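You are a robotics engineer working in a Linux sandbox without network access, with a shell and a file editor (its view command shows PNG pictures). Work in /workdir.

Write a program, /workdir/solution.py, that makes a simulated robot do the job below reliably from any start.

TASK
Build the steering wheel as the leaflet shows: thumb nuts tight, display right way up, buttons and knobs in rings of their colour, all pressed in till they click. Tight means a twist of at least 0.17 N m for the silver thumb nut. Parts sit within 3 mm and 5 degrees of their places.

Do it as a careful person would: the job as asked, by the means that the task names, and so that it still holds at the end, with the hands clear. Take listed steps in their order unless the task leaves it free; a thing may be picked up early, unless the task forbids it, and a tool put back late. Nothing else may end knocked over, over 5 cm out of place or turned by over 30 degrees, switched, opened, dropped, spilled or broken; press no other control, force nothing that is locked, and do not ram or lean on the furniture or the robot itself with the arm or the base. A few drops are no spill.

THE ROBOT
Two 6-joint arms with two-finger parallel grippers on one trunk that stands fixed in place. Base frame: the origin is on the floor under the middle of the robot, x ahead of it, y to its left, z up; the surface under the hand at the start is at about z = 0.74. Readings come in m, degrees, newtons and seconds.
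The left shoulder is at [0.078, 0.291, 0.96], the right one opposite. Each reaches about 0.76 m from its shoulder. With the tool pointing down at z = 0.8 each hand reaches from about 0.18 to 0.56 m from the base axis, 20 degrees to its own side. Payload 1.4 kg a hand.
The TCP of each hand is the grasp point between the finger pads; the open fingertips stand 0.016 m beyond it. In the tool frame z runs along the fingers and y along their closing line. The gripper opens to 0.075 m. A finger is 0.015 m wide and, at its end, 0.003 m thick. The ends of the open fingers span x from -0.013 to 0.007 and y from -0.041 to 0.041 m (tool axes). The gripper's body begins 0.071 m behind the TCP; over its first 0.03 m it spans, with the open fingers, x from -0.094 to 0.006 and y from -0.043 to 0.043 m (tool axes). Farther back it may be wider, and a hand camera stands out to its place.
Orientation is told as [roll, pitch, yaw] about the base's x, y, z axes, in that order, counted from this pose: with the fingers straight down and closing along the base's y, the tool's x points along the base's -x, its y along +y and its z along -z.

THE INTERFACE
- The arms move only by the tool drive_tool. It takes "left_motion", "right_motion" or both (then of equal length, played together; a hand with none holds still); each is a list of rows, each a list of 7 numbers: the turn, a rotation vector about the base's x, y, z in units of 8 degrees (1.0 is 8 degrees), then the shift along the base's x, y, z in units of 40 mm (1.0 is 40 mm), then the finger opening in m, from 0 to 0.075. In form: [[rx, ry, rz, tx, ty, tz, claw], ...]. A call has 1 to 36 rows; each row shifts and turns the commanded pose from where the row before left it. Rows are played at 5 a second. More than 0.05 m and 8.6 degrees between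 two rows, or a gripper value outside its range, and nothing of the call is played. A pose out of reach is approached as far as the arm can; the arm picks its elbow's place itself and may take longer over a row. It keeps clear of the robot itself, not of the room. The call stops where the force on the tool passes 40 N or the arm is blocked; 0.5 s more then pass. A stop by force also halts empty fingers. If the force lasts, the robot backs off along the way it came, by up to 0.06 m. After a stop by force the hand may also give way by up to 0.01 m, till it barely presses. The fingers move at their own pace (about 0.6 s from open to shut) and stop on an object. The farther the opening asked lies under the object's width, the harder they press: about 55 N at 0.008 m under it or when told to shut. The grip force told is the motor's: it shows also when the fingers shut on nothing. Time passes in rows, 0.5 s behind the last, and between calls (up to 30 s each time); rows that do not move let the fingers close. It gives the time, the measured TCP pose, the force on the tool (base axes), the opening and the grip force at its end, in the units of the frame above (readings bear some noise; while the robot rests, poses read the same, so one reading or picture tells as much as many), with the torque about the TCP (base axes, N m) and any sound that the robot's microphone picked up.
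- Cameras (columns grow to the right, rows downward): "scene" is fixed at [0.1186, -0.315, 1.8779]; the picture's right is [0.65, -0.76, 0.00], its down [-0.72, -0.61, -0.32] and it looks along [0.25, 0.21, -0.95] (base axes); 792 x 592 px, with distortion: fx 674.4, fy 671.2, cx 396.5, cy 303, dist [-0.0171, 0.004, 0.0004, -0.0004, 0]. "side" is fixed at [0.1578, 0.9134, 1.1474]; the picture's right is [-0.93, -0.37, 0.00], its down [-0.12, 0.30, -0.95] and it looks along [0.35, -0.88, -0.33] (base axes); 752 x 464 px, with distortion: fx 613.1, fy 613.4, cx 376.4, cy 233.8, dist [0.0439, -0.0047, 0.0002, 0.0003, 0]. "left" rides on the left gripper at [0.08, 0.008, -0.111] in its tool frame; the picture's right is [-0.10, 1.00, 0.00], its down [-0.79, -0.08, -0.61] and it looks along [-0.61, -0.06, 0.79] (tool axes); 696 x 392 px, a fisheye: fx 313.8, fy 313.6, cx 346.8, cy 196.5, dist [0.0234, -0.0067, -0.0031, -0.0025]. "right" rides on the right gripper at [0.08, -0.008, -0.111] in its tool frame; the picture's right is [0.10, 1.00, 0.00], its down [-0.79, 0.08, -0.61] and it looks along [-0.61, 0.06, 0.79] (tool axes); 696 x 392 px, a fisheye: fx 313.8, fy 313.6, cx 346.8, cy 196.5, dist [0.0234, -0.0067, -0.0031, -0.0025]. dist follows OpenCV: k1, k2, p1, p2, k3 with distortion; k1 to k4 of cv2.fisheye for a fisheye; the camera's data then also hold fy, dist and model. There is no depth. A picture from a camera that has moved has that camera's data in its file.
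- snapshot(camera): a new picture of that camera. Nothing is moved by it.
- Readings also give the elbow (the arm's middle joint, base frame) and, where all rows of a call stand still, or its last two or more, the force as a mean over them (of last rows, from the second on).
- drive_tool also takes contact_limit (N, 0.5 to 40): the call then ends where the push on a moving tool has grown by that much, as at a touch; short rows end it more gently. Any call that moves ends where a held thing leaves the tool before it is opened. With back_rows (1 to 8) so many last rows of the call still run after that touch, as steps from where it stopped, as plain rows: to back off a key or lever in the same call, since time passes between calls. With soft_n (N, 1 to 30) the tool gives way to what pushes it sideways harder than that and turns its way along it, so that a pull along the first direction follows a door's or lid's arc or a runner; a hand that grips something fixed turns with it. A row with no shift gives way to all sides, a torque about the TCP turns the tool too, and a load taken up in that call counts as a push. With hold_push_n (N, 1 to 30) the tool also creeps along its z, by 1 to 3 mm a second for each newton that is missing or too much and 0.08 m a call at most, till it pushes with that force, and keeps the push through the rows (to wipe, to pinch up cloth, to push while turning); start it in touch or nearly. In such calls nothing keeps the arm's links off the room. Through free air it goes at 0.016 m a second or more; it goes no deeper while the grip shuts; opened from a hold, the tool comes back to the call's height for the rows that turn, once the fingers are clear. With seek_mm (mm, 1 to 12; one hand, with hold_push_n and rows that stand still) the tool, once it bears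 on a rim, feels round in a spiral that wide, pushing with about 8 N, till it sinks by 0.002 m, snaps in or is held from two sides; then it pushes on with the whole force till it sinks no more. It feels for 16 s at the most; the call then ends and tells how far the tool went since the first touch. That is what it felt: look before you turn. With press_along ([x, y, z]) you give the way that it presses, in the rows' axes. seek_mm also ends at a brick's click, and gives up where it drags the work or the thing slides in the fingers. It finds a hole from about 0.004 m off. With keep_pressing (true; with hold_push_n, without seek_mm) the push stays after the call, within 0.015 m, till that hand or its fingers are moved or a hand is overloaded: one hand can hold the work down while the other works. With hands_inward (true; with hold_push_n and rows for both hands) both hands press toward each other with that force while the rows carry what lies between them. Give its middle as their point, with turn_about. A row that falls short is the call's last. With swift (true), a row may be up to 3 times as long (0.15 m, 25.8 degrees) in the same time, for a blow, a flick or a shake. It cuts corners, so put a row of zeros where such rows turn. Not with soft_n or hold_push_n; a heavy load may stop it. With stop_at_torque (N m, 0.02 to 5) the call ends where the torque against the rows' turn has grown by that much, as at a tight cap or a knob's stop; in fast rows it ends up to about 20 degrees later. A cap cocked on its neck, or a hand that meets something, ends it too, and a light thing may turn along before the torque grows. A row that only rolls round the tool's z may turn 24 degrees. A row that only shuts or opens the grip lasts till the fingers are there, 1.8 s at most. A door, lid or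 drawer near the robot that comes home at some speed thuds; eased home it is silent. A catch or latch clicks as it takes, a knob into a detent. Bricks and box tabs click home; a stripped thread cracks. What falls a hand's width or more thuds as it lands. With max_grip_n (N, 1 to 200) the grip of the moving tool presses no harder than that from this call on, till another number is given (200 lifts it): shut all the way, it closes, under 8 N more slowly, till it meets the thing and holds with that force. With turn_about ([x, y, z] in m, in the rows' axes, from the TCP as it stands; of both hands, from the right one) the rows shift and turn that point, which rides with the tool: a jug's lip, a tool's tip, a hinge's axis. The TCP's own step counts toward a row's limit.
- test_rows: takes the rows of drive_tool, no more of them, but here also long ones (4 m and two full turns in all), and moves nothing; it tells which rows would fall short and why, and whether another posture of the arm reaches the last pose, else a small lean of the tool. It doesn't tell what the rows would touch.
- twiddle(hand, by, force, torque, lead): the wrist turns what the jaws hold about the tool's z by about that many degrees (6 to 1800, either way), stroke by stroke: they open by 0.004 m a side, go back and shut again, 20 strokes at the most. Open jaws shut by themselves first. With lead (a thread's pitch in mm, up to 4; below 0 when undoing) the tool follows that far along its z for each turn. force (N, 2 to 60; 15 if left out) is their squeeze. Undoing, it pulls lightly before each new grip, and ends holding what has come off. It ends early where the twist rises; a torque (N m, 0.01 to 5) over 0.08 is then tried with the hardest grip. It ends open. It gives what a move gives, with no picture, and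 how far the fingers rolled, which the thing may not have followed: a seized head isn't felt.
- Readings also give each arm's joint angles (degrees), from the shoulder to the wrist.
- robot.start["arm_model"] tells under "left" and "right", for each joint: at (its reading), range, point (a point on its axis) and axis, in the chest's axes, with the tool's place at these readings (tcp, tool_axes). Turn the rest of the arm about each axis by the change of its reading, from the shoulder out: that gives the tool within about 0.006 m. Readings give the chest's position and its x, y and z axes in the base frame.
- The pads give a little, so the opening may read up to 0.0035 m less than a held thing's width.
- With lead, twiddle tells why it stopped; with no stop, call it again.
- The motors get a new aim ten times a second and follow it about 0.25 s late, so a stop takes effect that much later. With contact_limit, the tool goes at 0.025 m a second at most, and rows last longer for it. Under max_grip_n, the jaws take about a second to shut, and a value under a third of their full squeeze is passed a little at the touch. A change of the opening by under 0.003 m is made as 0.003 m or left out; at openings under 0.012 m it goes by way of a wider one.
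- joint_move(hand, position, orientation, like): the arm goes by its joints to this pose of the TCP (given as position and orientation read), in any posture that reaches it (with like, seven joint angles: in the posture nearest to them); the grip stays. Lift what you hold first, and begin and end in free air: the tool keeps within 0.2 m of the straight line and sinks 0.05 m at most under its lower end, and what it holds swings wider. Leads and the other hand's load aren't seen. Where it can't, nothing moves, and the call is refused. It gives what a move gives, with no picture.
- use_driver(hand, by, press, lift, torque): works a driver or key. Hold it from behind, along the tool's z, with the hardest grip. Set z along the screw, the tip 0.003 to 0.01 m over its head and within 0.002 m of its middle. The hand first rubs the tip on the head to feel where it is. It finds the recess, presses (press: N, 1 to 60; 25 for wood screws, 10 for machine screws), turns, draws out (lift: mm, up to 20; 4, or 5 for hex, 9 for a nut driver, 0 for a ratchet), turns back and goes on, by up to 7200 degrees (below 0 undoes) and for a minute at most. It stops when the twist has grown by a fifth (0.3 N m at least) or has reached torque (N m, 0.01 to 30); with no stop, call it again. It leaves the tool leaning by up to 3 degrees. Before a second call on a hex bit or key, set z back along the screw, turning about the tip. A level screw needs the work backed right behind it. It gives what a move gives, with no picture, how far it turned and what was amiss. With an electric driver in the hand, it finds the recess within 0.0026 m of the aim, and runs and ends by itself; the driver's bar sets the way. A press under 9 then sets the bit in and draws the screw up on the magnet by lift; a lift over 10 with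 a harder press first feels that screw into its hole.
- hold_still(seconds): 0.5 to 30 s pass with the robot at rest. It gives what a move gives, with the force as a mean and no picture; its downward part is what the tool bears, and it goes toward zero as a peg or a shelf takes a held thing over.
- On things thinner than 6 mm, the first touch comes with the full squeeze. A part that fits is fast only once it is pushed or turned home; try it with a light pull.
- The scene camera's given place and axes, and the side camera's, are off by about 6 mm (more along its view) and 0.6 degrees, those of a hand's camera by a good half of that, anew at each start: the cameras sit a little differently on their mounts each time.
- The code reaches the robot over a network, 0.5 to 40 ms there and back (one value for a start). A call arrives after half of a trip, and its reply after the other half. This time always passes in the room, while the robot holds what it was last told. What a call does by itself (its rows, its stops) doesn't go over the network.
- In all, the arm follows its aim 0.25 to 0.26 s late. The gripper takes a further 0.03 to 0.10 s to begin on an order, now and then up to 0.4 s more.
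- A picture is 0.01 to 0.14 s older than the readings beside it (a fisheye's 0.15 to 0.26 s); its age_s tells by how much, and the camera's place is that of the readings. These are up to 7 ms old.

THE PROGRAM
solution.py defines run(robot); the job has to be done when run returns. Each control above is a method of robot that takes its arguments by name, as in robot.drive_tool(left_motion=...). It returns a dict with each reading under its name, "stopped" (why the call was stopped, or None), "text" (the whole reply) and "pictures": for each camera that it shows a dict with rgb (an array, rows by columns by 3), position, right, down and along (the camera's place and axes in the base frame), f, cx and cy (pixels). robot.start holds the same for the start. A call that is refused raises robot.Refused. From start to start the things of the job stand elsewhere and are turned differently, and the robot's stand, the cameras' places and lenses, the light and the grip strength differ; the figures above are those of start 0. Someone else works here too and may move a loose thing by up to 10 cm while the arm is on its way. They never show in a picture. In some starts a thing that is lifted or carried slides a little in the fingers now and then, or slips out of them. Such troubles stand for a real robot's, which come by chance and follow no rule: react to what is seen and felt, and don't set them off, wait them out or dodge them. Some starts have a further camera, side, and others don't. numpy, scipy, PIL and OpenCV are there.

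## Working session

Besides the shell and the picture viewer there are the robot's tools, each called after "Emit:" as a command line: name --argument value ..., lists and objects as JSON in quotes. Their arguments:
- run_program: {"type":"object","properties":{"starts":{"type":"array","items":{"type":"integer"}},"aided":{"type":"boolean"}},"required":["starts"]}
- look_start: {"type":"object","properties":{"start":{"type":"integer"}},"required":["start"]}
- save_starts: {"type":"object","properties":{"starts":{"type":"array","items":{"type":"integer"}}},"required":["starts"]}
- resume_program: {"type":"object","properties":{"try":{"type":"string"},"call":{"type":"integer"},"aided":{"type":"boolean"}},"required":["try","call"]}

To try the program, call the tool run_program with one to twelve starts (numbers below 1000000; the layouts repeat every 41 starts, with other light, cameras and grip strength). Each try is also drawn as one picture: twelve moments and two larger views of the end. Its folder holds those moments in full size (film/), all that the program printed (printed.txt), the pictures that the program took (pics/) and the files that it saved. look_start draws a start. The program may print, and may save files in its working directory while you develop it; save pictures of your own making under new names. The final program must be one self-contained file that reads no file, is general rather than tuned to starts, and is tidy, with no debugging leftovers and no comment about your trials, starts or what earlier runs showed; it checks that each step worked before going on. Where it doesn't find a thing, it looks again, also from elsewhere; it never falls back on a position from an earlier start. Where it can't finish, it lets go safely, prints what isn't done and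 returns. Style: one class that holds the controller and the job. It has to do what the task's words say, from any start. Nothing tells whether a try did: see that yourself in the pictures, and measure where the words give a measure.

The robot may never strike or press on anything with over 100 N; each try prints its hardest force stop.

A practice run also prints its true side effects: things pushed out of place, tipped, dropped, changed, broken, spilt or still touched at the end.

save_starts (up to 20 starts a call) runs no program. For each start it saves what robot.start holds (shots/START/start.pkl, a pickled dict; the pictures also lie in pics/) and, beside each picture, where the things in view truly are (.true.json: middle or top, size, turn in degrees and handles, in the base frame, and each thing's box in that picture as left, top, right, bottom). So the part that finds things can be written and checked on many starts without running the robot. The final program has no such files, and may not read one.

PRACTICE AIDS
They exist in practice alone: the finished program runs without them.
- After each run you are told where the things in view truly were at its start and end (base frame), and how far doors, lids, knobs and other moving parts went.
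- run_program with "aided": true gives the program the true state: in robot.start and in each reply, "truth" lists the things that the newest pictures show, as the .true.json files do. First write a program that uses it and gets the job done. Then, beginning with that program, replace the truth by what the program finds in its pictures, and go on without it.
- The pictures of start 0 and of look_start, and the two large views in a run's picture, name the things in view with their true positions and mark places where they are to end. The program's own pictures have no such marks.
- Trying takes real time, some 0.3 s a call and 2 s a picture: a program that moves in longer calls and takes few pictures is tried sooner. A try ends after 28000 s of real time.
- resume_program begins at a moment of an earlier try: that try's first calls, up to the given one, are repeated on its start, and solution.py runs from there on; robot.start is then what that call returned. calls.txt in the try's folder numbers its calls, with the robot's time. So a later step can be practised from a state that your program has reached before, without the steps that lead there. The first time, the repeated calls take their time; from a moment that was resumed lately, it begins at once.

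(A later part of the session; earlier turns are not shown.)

Emit:
run_program --starts '[2,29,5,42,15,18,19,22,23,25,28,30]' --aided true

```text
start 2: the program ran to its end; ended at 516 s after 245 calls; force stops 0; side effects: none; picture: runs/031_start2/film.png
truly, at the start (base frame, m): shift paddle bar middle [0.411, 0.355, 0.764], turned -103.0 degrees; wheel spacer middle [0.461, -0.336, 0.747], turned 77.0 degrees; steering wheel plate middle [0.583, 0.29, 0.764], turned -87.0 degrees; clamp plate middle [0.358, -0.271, 0.744], turned -119.0 degrees; silver thumb nut middle [0.489, 0.085, 0.746], turned -157.0 degrees; silver thumb nut middle [0.462, -0.108, 0.746], turned -86.0 degrees; silver thumb nut middle [0.486, 0.023, 0.746], turned 170.0 degrees; red push button middle [0.394, -0.05, 0.758], turned 137.0 degrees; yellow push button middle [0.356, 0.224, 0.749], turned 88.0 degrees; white push button middle [0.337, -0.102, 0.749], turned 132.0 degrees; green push button middle [0.317, 0.162, 0.749], turned -175.0 degrees; orange push button middle [0.388, -0.175, 0.749], turned 63.0 degrees; blue push button middle [0.392, 0.048, 0.758], turned -89.0 degrees; purple rotary knob middle [0.586, -0.336, 0.755], turned -108.0 degrees; gold rotary knob middle [0.432, -0.437, 0.751], turned 143.0 degrees; dash display middle [0.64, -0.386, 0.756], turned -108.0 degrees
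truly, at the end (base frame, m): 
Not done: paddle bar, spacer, wheel plate, clamp plate, thumb nut 1, thumb nut 2, thumb nut 3, white button, blue button, yellow button, orange button, red button, green button, purple knob, gold knob, display, left grip, right grip.

start 29: the program ran to its end; ended at 414 s after 214 calls; force stops 0; side effects: none; picture: runs/031_start29/film.png
truly, at the start (base frame, m): shift paddle bar middle [0.307, 0.244, 0.764], turned -114.0 degrees; wheel spacer middle [0.369, -0.323, 0.747], turned -96.0 degrees; steering wheel plate middle [0.532, 0.121, 0.764], turned -80.0 degrees; clamp plate middle [0.278, -0.38, 0.744], turned 2.0 degrees; silver thumb nut middle [0.364, -0.01, 0.746], turned 57.0 degrees; silver thumb nut middle [0.363, -0.071, 0.746], turned -73.0 degrees; silver thumb nut middle [0.352, -0.125, 0.746], turned -59.0 degrees; red push button middle [0.239, -0.121, 0.749], turned 63.0 degrees; yellow push button middle [0.26, 0.097, 0.749], turned -102.0 degrees; white push button middle [0.351, -0.177, 0.749], turned 30.0 degrees; green push button middle [0.343, 0.073, 0.749], turned 125.0 degrees; orange push button middle [0.366, -0.246, 0.749], turned -28.0 degrees; blue push button middle [0.288, -0.071, 0.758], turned -90.0 degrees; purple rotary knob middle [0.46, -0.435, 0.755], turned -90.0 degrees; gold rotary knob middle [0.593, -0.435, 0.751], turned 136.0 degrees; dash display middle [0.7, -0.416, 0.752], turned -123.0 degrees
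truly, at the end (base frame, m): shift paddle bar middle [0.307, 0.244, 0.764], turned -114.0 degrees; wheel spacer middle [0.369, -0.323, 0.747], turned -96.0 degrees; steering wheel plate middle [0.532, 0.121, 0.764], turned -80.0 degrees; clamp plate middle [0.278, -0.382, 0.744], turned 0.0 degrees; silver thumb nut middle [0.364, -0.01, 0.746], turned 57.0 degrees; silver thumb nut middle [0.363, -0.071, 0.746], turned -73.0 degrees; silver thumb nut middle [0.352, -0.125, 0.746], turned -59.0 degrees; red push button middle [0.239, -0.121, 0.749], turned 63.0 degrees; yellow push button middle [0.26, 0.097, 0.749], turned -102.0 degrees; white push button middle [0.351, -0.177, 0.749], turned 30.0 degrees; green push button middle [0.315, 0.047, 0.749], turned -122.0 degrees; orange push button middle [0.366, -0.246, 0.749], turned -28.0 degrees; blue push button middle [0.288, -0.071, 0.758], turned -90.0 degrees; purple rotary knob middle [0.46, -0.435, 0.755], turned -90.0 degrees; gold rotary knob middle [0.593, -0.435, 0.751], turned 137.0 degrees; dash display middle [0.378, 0.185, 0.752], turned -139.0 degrees
Trouble: the arm was stopped on its way.
Not done: paddle bar, spacer, wheel plate, clamp plate, thumb nut 1, thumb nut 2, thumb nut 3, white button, blue button, yellow button, orange button, red button, green button, purple knob, gold knob, display, left grip, right grip.

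start 5: the program ran to its end; ended at 466 s after 207 calls; force stops 0; side effects: none; picture: runs/031_start5/film.png
truly, at the start (base frame, m): shift paddle bar middle [0.281, 0.183, 0.764], turned -112.0 degrees; wheel spacer middle [0.474, -0.6, 0.747], turned 71.0 degrees; steering wheel plate middle [0.511, 0.25, 0.764], turned -93.0 degrees; clamp plate middle [0.377, -0.356, 0.744], turned -61.0 degrees; silver thumb nut middle [0.366, 0.011, 0.746], turned 135.0 degrees; silver thumb nut middle [0.386, -0.092, 0.746], turned -132.0 degrees; silver thumb nut middle [0.344, -0.273, 0.746], turned 97.0 degrees; red push button middle [0.222, -0.129, 0.749], turned -85.0 degrees; yellow push button middle [0.288, 0.025, 0.758], turned -90.0 degrees; white push button middle [0.325, -0.191, 0.749], turned -58.0 degrees; green push button middle [0.235, -0.052, 0.749], turned 117.0 degrees; orange push button middle [0.389, -0.275, 0.749], turned -9.0 degrees; blue push button middle [0.327, -0.067, 0.749], turned 89.0 degrees; purple rotary knob middle [0.499, -0.417, 0.755], turned -76.0 degrees; gold rotary knob middle [0.372, -0.434, 0.751], turned 25.0 degrees; dash display middle [0.571, -0.431, 0.756], turned -76.0 degrees
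truly, at the end (base frame, m): shift paddle bar middle [0.281, 0.183, 0.764], turned -112.0 degrees; wheel spacer middle [0.474, -0.6, 0.747], turned 71.0 degrees; steering wheel plate middle [0.513, 0.255, 0.764], turned -95.0 degrees; clamp plate middle [0.377, -0.355, 0.744], turned -61.0 degrees; silver thumb nut middle [0.366, 0.011, 0.746], turned 135.0 degrees; silver thumb nut middle [0.386, -0.092, 0.746], turned -132.0 degrees; silver thumb nut middle [0.344, -0.273, 0.746], turned 97.0 degrees; red push button middle [0.222, -0.129, 0.749], turned -85.0 degrees; yellow push button middle [0.288, 0.025, 0.758], turned -90.0 degrees; white push button middle [0.325, -0.191, 0.749], turned -58.0 degrees; green push button middle [0.235, -0.052, 0.749], turned 117.0 degrees; orange push button middle [0.389, -0.275, 0.749], turned -9.0 degrees; blue push button middle [0.327, -0.067, 0.749], turned 89.0 degrees; purple rotary knob middle [0.499, -0.417, 0.755], turned -76.0 degrees; gold rotary knob middle [0.372, -0.434, 0.751], turned 25.0 degrees; dash display middle [0.422, -0.483, 0.752], turned 50.0 degrees
Not done: paddle bar, spacer, wheel plate, clamp plate, thumb nut 1, thumb nut 2, thumb nut 3, white button, blue button, yellow button, orange button, red button, green button, purple knob, gold knob, display, left grip, right grip.

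start 42: the program ran to its end; ended at 525 s after 269 calls; force stops 0; side effects: none; picture: runs/031_start42/film.png
truly, at the start (base frame, m): shift paddle bar middle [0.543, -0.164, 0.764], turned -120.0 degrees; wheel spacer middle [0.187, -0.449, 0.747], turned -52.0 degrees; steering wheel plate middle [0.681, -0.26, 0.764], turned -137.0 degrees; clamp plate middle [0.116, -0.534, 0.744], turned -86.0 degrees; silver thumb nut middle [0.372, -0.331, 0.746], turned -78.0 degrees; silver thumb nut middle [0.308, -0.381, 0.746], turned 69.0 degrees; silver thumb nut middle [0.277, -0.416, 0.746], turned 120.0 degrees; red push button middle [0.296, -0.323, 0.758], turned -135.0 degrees; yellow push button middle [0.428, -0.142, 0.749], turned 23.0 degrees; white push button middle [0.262, -0.357, 0.758], turned -135.0 degrees; green push button middle [0.347, -0.197, 0.749], turned -151.0 degrees; orange push button middle [0.19, -0.365, 0.749], turned 157.0 degrees; blue push button middle [0.255, -0.275, 0.749], turned -105.0 degrees; purple rotary knob middle [0.208, -0.632, 0.755], turned -124.0 degrees; gold rotary knob middle [0.05, -0.751, 0.751], turned -102.0 degrees; dash display middle [0.246, -0.695, 0.756], turned -124.0 degrees
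truly, at the end (base frame, m): shift paddle bar middle [0.543, -0.164, 0.764], turned -120.0 degrees; wheel spacer middle [0.187, -0.449, 0.747], turned -52.0 degrees; steering wheel plate middle [0.681, -0.26, 0.764], turned -137.0 degrees; clamp plate middle [0.116, -0.534, 0.744], turned -86.0 degrees; silver thumb nut middle [0.372, -0.331, 0.746], turned -78.0 degrees; silver thumb nut middle [0.308, -0.381, 0.746], turned 69.0 degrees; silver thumb nut middle [0.277, -0.416, 0.746], turned 120.0 degrees; red push button middle [0.296, -0.323, 0.758], turned -135.0 degrees; yellow push button middle [0.077, -0.212, 0.055], turned -113.0 degrees; white push button middle [0.262, -0.357, 0.758], turned -135.0 degrees; green push button middle [0.347, -0.197, 0.749], turned -151.0 degrees; orange push button middle [0.19, -0.365, 0.749], turned 157.0 degrees; blue push button middle [0.255, -0.275, 0.749], turned -105.0 degrees; purple rotary knob middle [0.207, -0.632, 0.755], turned -125.0 degrees; gold rotary knob middle [0.05, -0.751, 0.751], turned -102.0 degrees; dash display middle [0.105, -0.627, 0.752], turned 80.0 degrees
Not done: paddle bar, spacer, wheel plate, clamp plate, thumb nut 1, thumb nut 2, thumb nut 3, white button, blue button, yellow button, orange button, red button, green button, purple knob, gold knob, display, left grip, right grip.

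start 15: the program ran to its end; ended at 717 s after 349 calls; force stops 0; side effects: none; picture: runs/031_start15/film.png
truly, at the start (base frame, m): shift paddle bar middle [0.378, 0.246, 0.764], turned -96.0 degrees; wheel spacer middle [0.432, -0.536, 0.747], turned 160.0 degrees; steering wheel plate middle [0.548, 0.301, 0.764], turned -81.0 degrees; clamp plate middle [0.34, -0.355, 0.744], turned 80.0 degrees; silver thumb nut middle [0.434, 0.061, 0.746], turned -168.0 degrees; silver thumb nut middle [0.42, -0.014, 0.746], turned -71.0 degrees; silver thumb nut middle [0.42, -0.09, 0.746], turned 44.0 degrees; red push button middle [0.353, -0.089, 0.758], turned -92.0 degrees; yellow push button middle [0.413, 0.114, 0.749], turned 27.0 degrees; white push button middle [0.286, -0.095, 0.749], turned 39.0 degrees; green push button middle [0.333, 0.105, 0.749], turned 172.0 degrees; orange push button middle [0.406, -0.264, 0.749], turned -119.0 degrees; blue push button middle [0.288, 0.005, 0.749], turned 119.0 degrees; purple rotary knob middle [0.548, -0.358, 0.755], turned -90.0 degrees; gold rotary knob middle [0.51, -0.544, 0.751], turned 24.0 degrees; dash display middle [0.615, -0.388, 0.756], turned -90.0 degrees
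truly, at the end (base frame, m): shift paddle bar middle [0.378, 0.246, 0.764], turned -95.0 degrees; wheel spacer middle [0.432, -0.536, 0.747], turned 160.0 degrees; steering wheel plate middle [0.548, 0.301, 0.764], turned -81.0 degrees; clamp plate middle [0.34, -0.355, 0.744], turned 80.0 degrees; silver thumb nut middle [0.434, 0.061, 0.746], turned -168.0 degrees; silver thumb nut middle [0.42, -0.014, 0.746], turned -71.0 degrees; silver thumb nut middle [0.42, -0.09, 0.746], turned 44.0 degrees; red push button middle [0.353, -0.089, 0.758], turned -92.0 degrees; yellow push button middle [0.413, 0.114, 0.749], turned 27.0 degrees; white push button middle [0.286, -0.095, 0.749], turned 39.0 degrees; green push button middle [0.333, 0.105, 0.749], turned 172.0 degrees; orange push button middle [0.406, -0.264, 0.749], turned -119.0 degrees; blue push button middle [0.288, 0.005, 0.749], turned 119.0 degrees; purple rotary knob middle [0.548, -0.358, 0.755], turned -90.0 degrees; gold rotary knob middle [0.51, -0.544, 0.751], turned 24.0 degrees; dash display middle [0.367, -0.622, 0.752], turned -156.0 degrees
Trouble: the display slipped out of the fingers.
Not done: paddle bar, spacer, wheel plate, clamp plate, thumb nut 1, thumb nut 2, thumb nut 3, white button, blue button, yellow button, orange button, red button, green button, purple knob, gold knob, display, left grip, right grip.

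start 18: the program ran to its end; ended at 527 s after 278 calls; force stops 0; side effects: none; picture: runs/031_start18/film.png
truly, at the start (base frame, m): shift paddle bar middle [0.377, 0.164, 0.764], turned -87.0 degrees; wheel spacer middle [0.363, -0.414, 0.747], turned 138.0 degrees; steering wheel plate middle [0.535, 0.166, 0.764], turned -90.0 degrees; clamp plate middle [0.658, -0.292, 0.744], turned -89.0 degrees; silver thumb nut middle [0.406, -0.085, 0.746], turned 138.0 degrees; silver thumb nut middle [0.407, -0.285, 0.746], turned 15.0 degrees; silver thumb nut middle [0.407, -0.21, 0.746], turned 64.0 degrees; red push button middle [0.338, -0.169, 0.758], turned -90.0 degrees; yellow push button middle [0.308, 0.081, 0.749], turned -71.0 degrees; white push button middle [0.338, -0.217, 0.758], turned -90.0 degrees; green push button middle [0.283, -0.043, 0.749], turned -154.0 degrees; orange push button middle [0.317, -0.313, 0.749], turned -138.0 degrees; blue push button middle [0.292, -0.217, 0.749], turned 139.0 degrees; purple rotary knob middle [0.45, -0.451, 0.751], turned -4.0 degrees; gold rotary knob middle [0.347, -0.54, 0.751], turned -29.0 degrees; dash display middle [0.577, -0.506, 0.756], turned -90.0 degrees
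truly, at the end (base frame, m): shift paddle bar middle [0.377, 0.164, 0.764], turned -87.0 degrees; wheel spacer middle [0.363, -0.414, 0.747], turned 138.0 degrees; steering wheel plate middle [0.535, 0.166, 0.764], turned -90.0 degrees; clamp plate middle [0.658, -0.292, 0.744], turned -89.0 degrees; silver thumb nut middle [0.406, -0.085, 0.746], turned 138.0 degrees; silver thumb nut middle [0.433, -0.254, 0.746], turned -18.0 degrees; silver thumb nut middle [0.407, -0.21, 0.746], turned 64.0 degrees; red push button middle [0.338, -0.169, 0.758], turned -90.0 degrees; yellow push button middle [0.308, 0.081, 0.749], turned -71.0 degrees; white push button middle [0.338, -0.217, 0.758], turned -90.0 degrees; green push button middle [0.283, -0.043, 0.749], turned -154.0 degrees; orange push button middle [0.317, -0.313, 0.749], turned -138.0 degrees; blue push button middle [0.292, -0.217, 0.749], turned 139.0 degrees; purple rotary knob middle [0.45, -0.451, 0.751], turned -4.0 degrees; gold rotary knob middle [0.31, -0.573, 0.751], turned -66.0 degrees; dash display middle [0.398, -0.503, 0.752], turned 160.0 degrees
Not done: paddle bar, spacer, wheel plate, clamp plate, thumb nut 1, thumb nut 2, thumb nut 3, white button, blue button, yellow button, orange button, red button, green button, purple knob, gold knob, display, left grip, right grip.

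start 19: the program ran to its end; ended at 512 s after 244 calls; force stops 0; side effects: none; picture: runs/031_start19/film.png
truly, at the start (base frame, m): shift paddle bar middle [0.37, 0.251, 0.764], turned -98.0 degrees; wheel spacer middle [0.622, -0.158, 0.747], turned 113.0 degrees; steering wheel plate middle [0.566, 0.268, 0.764], turned -111.0 degrees; clamp plate middle [0.331, -0.312, 0.744], turned 116.0 degrees; silver thumb nut middle [0.402, 0.077, 0.746], turned -65.0 degrees; silver thumb nut middle [0.424, -0.167, 0.746], turned -96.0 degrees; silver thumb nut middle [0.408, -0.107, 0.746], turned 21.0 degrees; red push button middle [0.338, -0.069, 0.758], turned -90.0 degrees; yellow push button middle [0.269, 0.061, 0.749], turned 160.0 degrees; white push button middle [0.338, -0.217, 0.749], turned -73.0 degrees; green push button middle [0.281, 0.007, 0.749], turned -142.0 degrees; orange push button middle [0.412, -0.344, 0.749], turned 149.0 degrees; blue push button middle [0.387, 0.008, 0.749], turned -14.0 degrees; purple rotary knob middle [0.551, -0.386, 0.755], turned -80.0 degrees; gold rotary knob middle [0.488, -0.569, 0.751], turned -130.0 degrees; dash display middle [0.623, -0.403, 0.756], turned -80.0 degrees
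truly, at the end (base frame, m): shift paddle bar middle [0.37, 0.251, 0.764], turned -98.0 degrees; wheel spacer middle [0.622, -0.158, 0.747], turned 113.0 degrees; steering wheel plate middle [0.566, 0.268, 0.764], turned -111.0 degrees; clamp plate middle [0.328, -0.314, 0.744], turned 113.0 degrees; silver thumb nut middle [0.402, 0.077, 0.746], turned -65.0 degrees; silver thumb nut middle [0.424, -0.167, 0.746], turned -96.0 degrees; silver thumb nut middle [0.408, -0.107, 0.746], turned 21.0 degrees; red push button middle [0.338, -0.069, 0.758], turned -90.0 degrees; yellow push button middle [0.269, 0.061, 0.749], turned 160.0 degrees; white push button middle [0.338, -0.217, 0.749], turned -73.0 degrees; green push button middle [0.281, 0.007, 0.749], turned -142.0 degrees; orange push button middle [0.412, -0.344, 0.749], turned 149.0 degrees; blue push button middle [0.387, 0.008, 0.749], turned -14.0 degrees; purple rotary knob middle [0.551, -0.386, 0.755], turned -80.0 degrees; gold rotary knob middle [0.488, -0.569, 0.751], turned -130.0 degrees; dash display middle [0.469, -0.436, 0.752], turned 160.0 degrees
Not done: paddle bar, spacer, wheel plate, clamp plate, thumb nut 1, thumb nut 2, thumb nut 3, white button, blue button, yellow button, orange button, red button, green button, purple knob, gold knob, display, left grip, right grip.

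start 22: the program ran to its end; ended at 639 s after 312 calls; force stops 0; side effects: none; picture: runs/031_start22/film.png
truly, at the start (base frame, m): shift paddle bar middle [0.273, 0.285, 0.764], turned -79.0 degrees; wheel spacer middle [0.283, -0.355, 0.747], turned 54.0 degrees; steering wheel plate middle [0.507, 0.36, 0.764], turned -101.0 degrees; clamp plate middle [0.276, -0.251, 0.744], turned -24.0 degrees; silver thumb nut middle [0.393, 0.157, 0.746], turned 155.0 degrees; silver thumb nut middle [0.359, 0.084, 0.746], turned 64.0 degrees; silver thumb nut middle [0.343, 0.021, 0.746], turned -167.0 degrees; red push button middle [0.359, -0.153, 0.749], turned 52.0 degrees; yellow push button middle [0.346, 0.148, 0.749], turned 179.0 degrees; white push button middle [0.234, -0.062, 0.749], turned 120.0 degrees; green push button middle [0.224, 0.127, 0.749], turned 143.0 degrees; orange push button middle [0.355, -0.096, 0.749], turned 80.0 degrees; blue push button middle [0.222, 0.031, 0.749], turned 19.0 degrees; purple rotary knob middle [0.509, -0.332, 0.755], turned -110.0 degrees; gold rotary knob middle [0.375, -0.447, 0.751], turned -122.0 degrees; dash display middle [0.562, -0.382, 0.756], turned -110.0 degrees
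truly, at the end (base frame, m): shift paddle bar middle [0.273, 0.285, 0.764], turned -79.0 degrees; wheel spacer middle [0.283, -0.355, 0.747], turned 54.0 degrees; steering wheel plate middle [0.507, 0.36, 0.764], turned -101.0 degrees; clamp plate middle [0.276, -0.251, 0.744], turned -24.0 degrees; silver thumb nut middle [0.393, 0.157, 0.746], turned 155.0 degrees; silver thumb nut middle [0.359, 0.084, 0.746], turned 64.0 degrees; silver thumb nut middle [0.343, 0.021, 0.746], turned -167.0 degrees; red push button middle [0.354, -0.148, 0.749], turned 113.0 degrees; yellow push button middle [0.346, 0.148, 0.749], turned 179.0 degrees; white push button middle [0.234, -0.062, 0.749], turned 120.0 degrees; green push button middle [0.224, 0.127, 0.749], turned 143.0 degrees; orange push button middle [0.355, -0.096, 0.749], turned 80.0 degrees; blue push button middle [0.222, 0.031, 0.749], turned 19.0 degrees; purple rotary knob middle [0.509, -0.332, 0.755], turned -110.0 degrees; gold rotary knob middle [0.389, -0.457, 0.751], turned -126.0 degrees; dash display middle [0.368, -0.391, 0.752], turned -120.0 degrees
Not done: paddle bar, spacer, wheel plate, clamp plate, thumb nut 1, thumb nut 2, thumb nut 3, white button, blue button, yellow button, orange button, red button, green button, purple knob, gold knob, display, left grip, right grip.

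start 23: the program ran to its end; ended at 416 s after 198 calls; force stops 0; side effects: none; picture: runs/031_start23/film.png
truly, at the start (base frame, m): shift paddle bar middle [0.288, 0.355, 0.764], turned -73.0 degrees; wheel spacer middle [0.3, -0.146, 0.747], turned -29.0 degrees; steering wheel plate middle [0.496, 0.308, 0.764], turned -83.0 degrees; clamp plate middle [0.353, -0.282, 0.744], turned -87.0 degrees; silver thumb nut middle [0.373, 0.186, 0.746], turned 12.0 degrees; silver thumb nut middle [0.387, 0.088, 0.746], turned -106.0 degrees; silver thumb nut middle [0.387, -0.042, 0.746], turned -37.0 degrees; red push button middle [0.339, -0.021, 0.749], turned 10.0 degrees; yellow push button middle [0.231, 0.184, 0.749], turned 157.0 degrees; white push button middle [0.235, -0.053, 0.749], turned 104.0 degrees; green push button middle [0.24, 0.077, 0.749], turned 16.0 degrees; orange push button middle [0.223, -0.109, 0.749], turned 132.0 degrees; blue push button middle [0.339, 0.038, 0.749], turned -151.0 degrees; purple rotary knob middle [0.435, -0.297, 0.755], turned -91.0 degrees; gold rotary knob middle [0.434, -0.357, 0.755], turned -91.0 degrees; dash display middle [0.647, -0.29, 0.752], turned 79.0 degrees
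truly, at the end (base frame, m): shift paddle bar middle [0.288, 0.355, 0.764], turned -73.0 degrees; wheel spacer middle [0.3, -0.146, 0.747], turned -29.0 degrees; steering wheel plate middle [0.496, 0.308, 0.764], turned -83.0 degrees; clamp plate middle [0.353, -0.282, 0.744], turned -87.0 degrees; silver thumb nut middle [0.374, 0.185, 0.746], turned 12.0 degrees; silver thumb nut middle [0.387, 0.088, 0.746], turned -106.0 degrees; silver thumb nut middle [0.387, -0.042, 0.746], turned -37.0 degrees; red push button middle [0.339, -0.021, 0.749], turned 10.0 degrees; yellow push button middle [0.231, 0.184, 0.749], turned 157.0 degrees; white push button middle [0.235, -0.053, 0.749], turned 104.0 degrees; green push button middle [0.24, 0.077, 0.749], turned 16.0 degrees; orange push button middle [0.223, -0.109, 0.749], turned 132.0 degrees; blue push button middle [0.339, 0.038, 0.749], turned -151.0 degrees; purple rotary knob middle [0.434, -0.297, 0.755], turned -91.0 degrees; gold rotary knob middle [0.434, -0.357, 0.755], turned -91.0 degrees; dash display middle [0.374, -0.126, 0.752], turned 104.0 degrees
Not done: paddle bar, spacer, wheel plate, clamp plate, thumb nut 1, thumb nut 2, thumb nut 3, white button, blue button, yellow button, orange button, red button, green button, purple knob, gold knob, display, left grip, right grip.

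start 25: the program ran to its end; ended at 505 s after 219 calls; force stops 0; side effects: none; picture: runs/031_start25/film.png
truly, at the start (base frame, m): shift paddle bar middle [0.271, 0.363, 0.764], turned -79.0 degrees; wheel spacer middle [0.375, -0.19, 0.747], turned 13.0 degrees; steering wheel plate middle [0.524, 0.298, 0.764], turned -78.0 degrees; clamp plate middle [0.326, -0.347, 0.744], turned -70.0 degrees; silver thumb nut middle [0.367, 0.099, 0.746], turned -100.0 degrees; silver thumb nut middle [0.353, 0.015, 0.746], turned 114.0 degrees; silver thumb nut middle [0.379, -0.08, 0.746], turned -30.0 degrees; red push button middle [0.234, -0.043, 0.749], turned -125.0 degrees; yellow push button middle [0.23, 0.166, 0.749], turned -120.0 degrees; white push button middle [0.288, -0.017, 0.758], turned -90.0 degrees; green push button middle [0.288, 0.127, 0.758], turned -90.0 degrees; orange push button middle [0.234, -0.196, 0.749], turned 118.0 degrees; blue push button middle [0.234, 0.069, 0.749], turned -65.0 degrees; purple rotary knob middle [0.46, -0.285, 0.755], turned -90.0 degrees; gold rotary knob middle [0.46, -0.345, 0.755], turned -90.0 degrees; dash display middle [0.608, -0.235, 0.752], turned -74.0 degrees
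truly, at the end (base frame, m): shift paddle bar middle [0.271, 0.363, 0.764], turned -79.0 degrees; wheel spacer middle [0.375, -0.19, 0.747], turned 13.0 degrees; steering wheel plate middle [0.524, 0.298, 0.764], turned -78.0 degrees; clamp plate middle [0.325, -0.349, 0.744], turned -67.0 degrees; silver thumb nut middle [0.367, 0.099, 0.746], turned -100.0 degrees; silver thumb nut middle [0.353, 0.015, 0.746], turned 114.0 degrees; silver thumb nut middle [0.379, -0.08, 0.746], turned -30.0 degrees; red push button middle [0.234, -0.043, 0.749], turned -125.0 degrees; yellow push button middle [0.23, 0.166, 0.749], turned -120.0 degrees; white push button middle [0.288, -0.017, 0.758], turned -90.0 degrees; green push button middle [0.288, 0.127, 0.758], turned -90.0 degrees; orange push button middle [0.234, -0.196, 0.749], turned 118.0 degrees; blue push button middle [0.234, 0.069, 0.749], turned -65.0 degrees; purple rotary knob middle [0.46, -0.285, 0.755], turned -90.0 degrees; gold rotary knob middle [0.46, -0.345, 0.755], turned -90.0 degrees; dash display middle [0.299, -0.175, 0.752], turned 99.0 degrees
Not done: paddle bar, spacer, wheel plate, clamp plate, thumb nut 1, thumb nut 2, thumb nut 3, white button, blue button, yellow button, orange button, red button, green button, purple knob, gold knob, display, left grip, right grip.

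start 28: the program ran to its end; ended at 750 s after 390 calls; force stops 0; side effects: none; picture: runs/031_start28/film.png
truly, at the start (base frame, m): shift paddle bar middle [0.313, 0.174, 0.764], turned -79.0 degrees; wheel spacer middle [0.384, -0.364, 0.747], turned -92.0 degrees; steering wheel plate middle [0.549, 0.081, 0.764], turned -81.0 degrees; clamp plate middle [0.348, -0.543, 0.744], turned 83.0 degrees; silver thumb nut middle [0.383, -0.078, 0.746], turned -108.0 degrees; silver thumb nut middle [0.377, -0.129, 0.746], turned -92.0 degrees; silver thumb nut middle [0.388, -0.285, 0.746], turned -81.0 degrees; red push button middle [0.342, -0.175, 0.749], turned -146.0 degrees; yellow push button middle [0.322, 0.037, 0.749], turned -124.0 degrees; white push button middle [0.344, -0.232, 0.749], turned -165.0 degrees; green push button middle [0.362, -0.016, 0.749], turned -73.0 degrees; orange push button middle [0.298, -0.309, 0.749], turned -110.0 degrees; blue push button middle [0.246, -0.218, 0.749], turned 115.0 degrees; purple rotary knob middle [0.46, -0.485, 0.755], turned -90.0 degrees; gold rotary knob middle [0.46, -0.545, 0.755], turned -90.0 degrees; dash display middle [0.527, -0.515, 0.756], turned -90.0 degrees
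truly, at the end (base frame, m): shift paddle bar middle [0.313, 0.174, 0.764], turned -79.0 degrees; wheel spacer middle [0.385, -0.363, 0.747], turned -91.0 degrees; steering wheel plate middle [0.549, 0.081, 0.764], turned -81.0 degrees; clamp plate middle [0.348, -0.543, 0.744], turned 83.0 degrees; silver thumb nut middle [0.383, -0.078, 0.746], turned -108.0 degrees; silver thumb nut middle [0.377, -0.129, 0.746], turned -92.0 degrees; silver thumb nut middle [0.388, -0.285, 0.746], turned -81.0 degrees; red push button middle [0.342, -0.175, 0.749], turned -146.0 degrees; yellow push button middle [0.322, 0.037, 0.749], turned -124.0 degrees; white push button middle [0.344, -0.232, 0.749], turned -165.0 degrees; green push button middle [0.397, 0.061, 0.749], turned -14.0 degrees; orange push button middle [0.298, -0.309, 0.749], turned -110.0 degrees; blue push button middle [0.246, -0.218, 0.749], turned 115.0 degrees; purple rotary knob middle [0.46, -0.485, 0.755], turned -90.0 degrees; gold rotary knob middle [0.46, -0.545, 0.755], turned -90.0 degrees; dash display middle [0.33, -0.408, 0.762], turned -106.0 degrees
Trouble: the display is not where it was.
Trouble: the display is not where it was.
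Trouble: the display is not where it was.
Trouble: the display does not show under the fingers.
Trouble: something is in the way under the left grip.
Not done: paddle bar, spacer, wheel plate, clamp plate, thumb nut 1, thumb nut 2, thumb nut 3, white button, blue button, yellow button, orange button, red button, green button, purple knob, gold knob, display, left grip, right grip.

start 30: the program ran to its end; ended at 477 s after 223 calls; force stops 0; side effects: none; picture: runs/031_start30/film.png
truly, at the start (base frame, m): shift paddle bar middle [0.38, 0.225, 0.764], turned -77.0 degrees; wheel spacer middle [0.689, -0.058, 0.747], turned -65.0 degrees; steering wheel plate middle [0.629, 0.276, 0.764], turned -75.0 degrees; clamp plate middle [0.458, -0.229, 0.744], turned -80.0 degrees; silver thumb nut middle [0.437, 0.081, 0.746], turned -16.0 degrees; silver thumb nut middle [0.455, -0.002, 0.746], turned 74.0 degrees; silver thumb nut middle [0.44, -0.076, 0.746], turned -74.0 degrees; red push button middle [0.388, -0.069, 0.758], turned -90.0 degrees; yellow push button middle [0.388, 0.075, 0.758], turned -90.0 degrees; white push button middle [0.388, -0.117, 0.758], turned -90.0 degrees; green push button middle [0.334, -0.043, 0.749], turned 159.0 degrees; orange push button middle [0.386, -0.26, 0.749], turned -110.0 degrees; blue push button middle [0.388, -0.021, 0.758], turned -90.0 degrees; purple rotary knob middle [0.56, -0.385, 0.755], turned -90.0 degrees; gold rotary knob middle [0.56, -0.445, 0.755], turned -90.0 degrees; dash display middle [0.671, -0.54, 0.752], turned -56.0 degrees
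truly, at the end (base frame, m): shift paddle bar middle [0.38, 0.225, 0.764], turned -77.0 degrees; wheel spacer middle [0.689, -0.058, 0.747], turned -65.0 degrees; steering wheel plate middle [0.629, 0.276, 0.764], turned -75.0 degrees; clamp plate middle [0.458, -0.229, 0.744], turned -80.0 degrees; silver thumb nut middle [0.437, 0.081, 0.746], turned -16.0 degrees; silver thumb nut middle [0.455, -0.002, 0.746], turned 74.0 degrees; silver thumb nut middle [0.44, -0.076, 0.746], turned -74.0 degrees; red push button middle [0.388, -0.07, 0.758], turned -89.0 degrees; yellow push button middle [0.384, 0.074, 0.758], turned -90.0 degrees; white push button middle [0.389, -0.118, 0.758], turned -89.0 degrees; green push button middle [0.334, -0.043, 0.749], turned 159.0 degrees; orange push button middle [0.386, -0.26, 0.749], turned -110.0 degrees; blue push button middle [0.387, -0.022, 0.758], turned -89.0 degrees; purple rotary knob middle [0.56, -0.385, 0.755], turned -90.0 degrees; gold rotary knob middle [0.56, -0.445, 0.755], turned -90.0 degrees; dash display middle [0.428, -0.324, 0.752], turned 60.0 degrees
Trouble: the arm was stopped on its way.
Not done: paddle bar, spacer, wheel plate, clamp plate, thumb nut 1, thumb nut 2, thumb nut 3, white button, blue button, yellow button, orange button, red button, green button, purple knob, gold knob, display, left grip, right grip.
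```

```bash
cd /workdir; for s in 2 29 5 42 15 18 19 22 23 25 28 30; do echo "=== $s"; grep "STATE\|FLIP\|TROUBLE" runs/031_start$s/log.txt | cut -c1-220; done
```

```text
=== 2
[22] STATE right grip [686. -12. 748.  94.   0.]
[26] STATE left grip [ 695. -138.  748.  -13.    0.]
[56] FLIP -1.2018194419223314 right [ 466. -227.  762.   18.   44.    0.]
[66] FLIP place 0.675783448124758 [ 539. -221.  814.  -98.  -63.   -1.]
[77] STATE display [ 541. -228.  756.   86.  180.]
[102] STATE display [ 473. -421.  747. -101.   23.]
[128] STATE display [ 491. -217.  748. -120.    0.]
[172] FLIP -1.3102984369157606 right [421. 189. 763.  42.  49.   0.]
[183] FLIP place 0.22239673186725445 [ 522. -312.  820. -100.  -57.    0.]
[194] STATE left grip [ 517. -341.  758.   79.  180.]
[219] STATE left grip [ 472. -425.  748. -121.   42.]
[244] STATE left grip [ 526. -307.  748.  -99.    0.]
=== 29
[19] STATE right grip [ 340. -490.  748.  -15.    0.]
[25] STATE left grip [ 594. -213.  748.  125.    0.]
[56] FLIP -1.1780862586202079 right [399.  95. 762.  78.  44.  -0.]
[66] FLIP place inf [384. 181. 753. 180. 152.   1.]
[67] TROUBLE in travel the arm was stopped on its way
[106] FLIP 1.0232335514850943 right [ 364. -416.  766.  -24.    0.    0.]
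[133] FLIP 1.021046932829435 right [ 364. -414.  766.  -18.    0.    0.]
[160] FLIP -0.6722504341358261 right [ 345. -378.  764.  -60.   44.   -4.]
[170] FLIP place 0.7440878119041358 [ 621. -329.  821. -120.  -65.    2.]
[183] STATE left grip [ 609. -353.  758.   61.  180.]
[213] STATE left grip [ 306. -331.  748.   80.    0.]
=== 5
[23] STATE right grip [587.  42. 748.  66.   0.]
[41] STATE left grip [615. -85. 748.  21.   0.]
[71] FLIP -0.49022269698774346 right [391.  87. 762.  12.  49.   0.]
[82] FLIP place 0.09782639280133414 [ 440. -447.  812.   80.  -58.    0.]
[93] STATE display [ 432. -421.  756.   84.  180.]
[118] STATE display [ 425. -484.  748.   50.    0.]
[148] FLIP -1.2995993040543468 right [332. 151. 763.  42.  49.   0.]
[159] FLIP place 0.32169320465845364 [377. 158. 821. -60. -58.  -1.]
[172] STATE left grip [387. 127. 758. 119. 180.]
[206] STATE left grip [ 361. -177.  748.  -82.    0.]
=== 42
[62] STATE right grip [ 386. -809.  748.  132.    0.]
[68] STATE left grip [ 498. -568.  748. -107.    0.]
[94] FLIP -1.0203449856985876 right [ 376. -669.  762.   36.   44.    0.]
[104] FLIP place 0.3282856900248585 [ 309. -760.  816.   42.  -63.   -2.]
[117] STATE display [ 322. -753.  756.   41.  180.]
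[152] STATE display [ 429. -139.  747.  -62.   23.]
[183] STATE display [ 106. -627.  748.   79.    0.]
[215] FLIP -1.192018627968879 right [ 103. -700.  764.  -78.   44.    0.]
[225] FLIP place 0.08586608883426733 [ 489. -592.  820. -139.  -63.    1.]
[238] STATE left grip [ 467. -611.  758.   39.  180.]
[268] STATE left grip [ 439. -150.  748.  119.    0.]
=== 15
[63] STATE right grip [ 481. -285.  748.  111.    0.]
[68] STATE left grip [644. -80. 748. -78.   0.]
[97] FLIP -1.2768677738511922 right [ 496. -474.  762.  -18.   49.    0.]
[107] FLIP place 0.054615380253070674 [ 369. -452.  817. -121.  -58.    2.]
[118] STATE display [ 363. -465.  755.   60.  180.]
[133] TROUBLE in drive the display slipped out of the fingers
[161] STATE display [ 288. -457.  747. -123.   23.]
[186] STATE display [ 332. -555.  748. -159.    0.]
[216] FLIP 0.05381065508827569 left [303.  82. 763. -78.  -0.   0.]
[241] FLIP 0.699161672274203 left [313. 398. 763.   0.   0. -20.]
[267] FLIP -1.1917388839969874 left [418. 470. 764.  18.  44.  -0.]
[277] FLIP place 0.036748901737833344 [306. 331. 820.  99. -63.  -0.]
[288] STATE left grip [305. 358. 758. 100. 180.]
[321] STATE left grip [ 300. -490.  748.   40.   42.]
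[348] STATE left grip [292.  74. 748. 121.   0.]
=== 18
[64] STATE right grip [ 649. -149.  748.   87.    0.]
[70] STATE left grip [ 547. -409.  752.   -0.    0.]
[100] FLIP -0.7625205727276618 right [ 433. -387.  762.   72.   44.    0.]
[110] FLIP place 0.24750009887273133 [ 433. -339.  813.  102.  -63.   -2.]
[121] STATE display [ 435. -316.  756.  106.  180.]
[146] STATE display [ 385. -531.  747. -126.   23.]
[172] STATE display [ 398. -501.  748.  160.    0.]
[204] FLIP 0.8064537675318044 right [ 348. -346.  763.   12.   44.   24.]
[230] FLIP 0.8272804177166525 right [ 347. -346.  763.   12.   44.   24.]
[256] FLIP -0.8359059682426563 right [ 416. -324.  764.  -60.   44.    0.]
[266] FLIP place 0.10218600116353384 [ 431. -333.  819.   99.  -63.    1.]
[277] STATE left grip [ 422. -313.  748.  -78.    0.]
=== 19
[35] STATE right grip [ 465. -312.  748.  -83.    0.]
[40] STATE left grip [648.  26. 748.  44.   0.]
[70] FLIP -1.0874953801969705 right [ 477. -513.  762.   60.   44.    0.]
[80] FLIP place 0.06538634021227269 [ 460. -452.  814. -119.  -62.   -1.]
[91] STATE display [ 454. -464.  756.   59.  180.]
[116] STATE display [ 454. -454.  747. -123.   23.]
[142] STATE display [ 473. -434.  748.  160.    0.]
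[170] FLIP -1.3064309334501478 right [ 454. -490.  763.  -18.   49.    0.]
[180] FLIP place 0.07185253623007826 [ 396. -258.  820. -100.  -58.   -0.]
[191] STATE left grip [ 393. -287.  758.   79.  180.]
[216] STATE left grip [ 382. -270.  748.   67.   42.]
[243] STATE left grip [ 489. -499.  748.  160.    0.]
=== 22
[19] STATE right grip [ 571. -125.  748.   -6.    0.]
[23] STATE left grip [ 383. -235.  748.  -40.    0.]
[54] FLIP -0.9179858924744277 right [ 422. -209.  762.   18.   44.   -0.]
[64] FLIP place 0.06620182457451829 [ 370. -361.  814. -119.  -62.   -1.]
[75] STATE display [ 373. -378.  755.   63.  180.]
[100] STATE display [ 369. -387.  748. -121.    0.]
[140] FLIP -1.2123591625078252 left [ 336. -195.  763.  -36.   49.    0.]
[150] FLIP place 0.04470262358614565 [342. 347. 817. 100. -58.   0.]
[161] STATE left grip [339. 374. 758. 101. 180.]
[186] STATE left grip [365. 419. 754. 120.  90.]
[211] STATE left grip [366. 382. 754. 179.  90.]
[237] STATE left grip [350. 330. 754. 159.  90.]
[262] STATE left grip [ 365.  383.  754. -141.   90.]
[289] STATE left grip [ 359. -206.  748.   60.   42.]
=== 23
[21] STATE right grip [570. -60. 748.  99.   0.]
[38] STATE left grip [ 282. -300.  748.  -71.    0.]
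[68] FLIP -0.5256637906679595 right [339. 213. 762.  42.  44. -12.]
[79] FLIP place 0.37863764727141636 [ 592. -302.  814.  112.  -62.    3.]
[91] STATE display [ 592. -291.  756.  104.  180.]
[121] STATE display [ 377. -128.  748.  104.    0.]
[151] FLIP -0.9780816232139068 left [359. 318. 763.  84.  44.   4.]
[161] FLIP place 0.19085161463200154 [378. 331. 820.  99. -64.   2.]
[172] STATE left grip [375. 361. 758. -80. 180.]
[197] STATE left grip [ 367.  270.  748. -100.    0.]
=== 25
[48] STATE right grip [ 605. -434.  748.  171.    0.]
[54] STATE left grip [599. -86. 748.   9.   0.]
[83] FLIP -0.8732859687306296 right [346. 205. 762.  60.  44.   0.]
[94] FLIP place 0.05872157706521508 [ 297. -168.  816.  -80.  -63.   -0.]
[112] STATE display [ 303. -183.  755.   99.  180.]
[138] STATE display [ 300. -175.  748.   99.    0.]
[167] FLIP -0.9621411701117735 right [343. 196. 764.  60.  44.  -0.]
[178] FLIP place 0.17986458571893893 [ 612. -205.  822. -100.  -64.   -0.]
[191] STATE left grip [ 610. -233.  759.   80.  180.]
[218] STATE left grip [ 299. -314.  748.   80.    0.]
=== 28
[21] STATE right grip [ 600. -216.  748.   12.    0.]
[27] STATE left grip [ 640. -392.  748.   44.    0.]
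[58] FLIP 1.0278909248365813 right [ 343. -449.  765.  -24.   16.    0.]
[85] FLIP 1.0377508520306842 right [ 328. -397.  765.  -36.    0.   -0.]
[112] FLIP -1.0669329904777676 right [ 316. -462.  762.   24.   49.    0.]
[122] FLIP place 0.11416331896891387 [ 350. -428.  814.   78.  -58.    3.]
[137] TROUBLE in inspect the display is not where it was
[194] TROUBLE in inspect the display is not where it was
[239] TROUBLE in inspect the display is not where it was
[281] TROUBLE in inspect the display is not where it was
[328] TROUBLE in approach the display does not show under the fingers
[337] TROUBLE in inspect the display is not where it was
[367] FLIP -1.2320063275749082 right [ 273. -629.  764.  -60.   44.    0.]
[377] FLIP place 0.04793622397290896 [ 272. -449.  820. -139.  -64.   -0.]
[381] TROUBLE in lay_down something is in the way under the left grip
=== 30
[19] STATE right grip [ 459. -373.  748.   34.    0.]
[25] STATE left grip [ 738. -385.  748. -160.    0.]
[68] FLIP -1.2201006938136947 right [482. 148. 762.  18.  49.   0.]
[79] FLIP place 0.10024756801369156 [ 424. -326.  816. -124.  -58.   -1.]
[90] STATE display [ 419. -338.  756. -124.  180.]
[117] STATE display [ 436. -304.  755. -180.  180.]
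[144] STATE display [ 436. -307.  756. -120.  180.]
[170] STATE display [ 430. -325.  748.   60.    0.]
[202] FLIP -1.291406444548505 right [457. 185. 763.  18.  49.  -0.]
[213] FLIP place inf [476. 252. 747. 180. 156.   2.]
[214] TROUBLE in travel the arm was stopped on its way
```

```bash
cd /workdir; cat dev/probe/flip.py; wc src/*.py
```

```text
def _upright(b, part):
    for k in range(6):
        if part['name'] in b.known:
            try: b.locate(part, True)
            except Trouble: continue
            say('STATE', part['name'], show(b.where(part['name'])).round())
            if b.where(part['name'])[2, 2] > .97: return
        b.work_on(part, True)
def _flip(b, part):
    name = part['name']; F = pose(part['core']) @ spin('x', 180) @ pose(-part['core'])
    for k in range(3):
        b.work_on(part, True); b.locate(part, True); T = b.resting(part)
        ways = rough_holds(part, T @ F, TABLE); ways['poses'] = F @ ways['poses']
        o = [(c.min(), h, c.argmin()) for h in HANDS for c in [b.costs(h, T[None], ways, b.obstacles([name]))[0] + ways['fault']]]
        c, h, i = min(o); say('FLIP', c, h, showtool(T @ ways['poses'][i]).round())
        if c < 0 and T[2, 2] > .97: break
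    b.take_turn(h); b.pick(part, {**some(ways, i), 'hand': h})
    P = b.free_places(part); P = np.concatenate([P @ shift(z=.04) @ spin('y', a) for a in (107, -107)])
    c = b.costs(h, P, b.load_way(), b.obstacles())[:, 0]; say('FLIP place', c.min(), showtool(b.load_at(P[c.argmin()])).round())
    b.lay_down(P[c.argmin()])
def _build(b):
    b.survey()
    for n in ('right grip', 'left grip'): _upright(b, b.things[n])
    for n in ('display', 'left grip'):
        if b.attempt(_flip, b, b.things[n]): _upright(b, b.things[n])
        elif b.held: b.attempt(b.recover)
_W.build = _build
    77    314   2384 src/p1_geom.py
    87    451   3709 src/p2_prims.py
   178   1193   9305 src/p3_vision.py
   175   1320   9032 src/p4_arm.py
   375   3226  22382 src/p5_parts.py
   169   1331  10632 src/p6_find.py
   430   2761  24434 src/p7_core.py
   313   2345  20638 src/p8_job.py
   457   2593  23715 src/p9_steps.py
  2261  15534 126231 total
```

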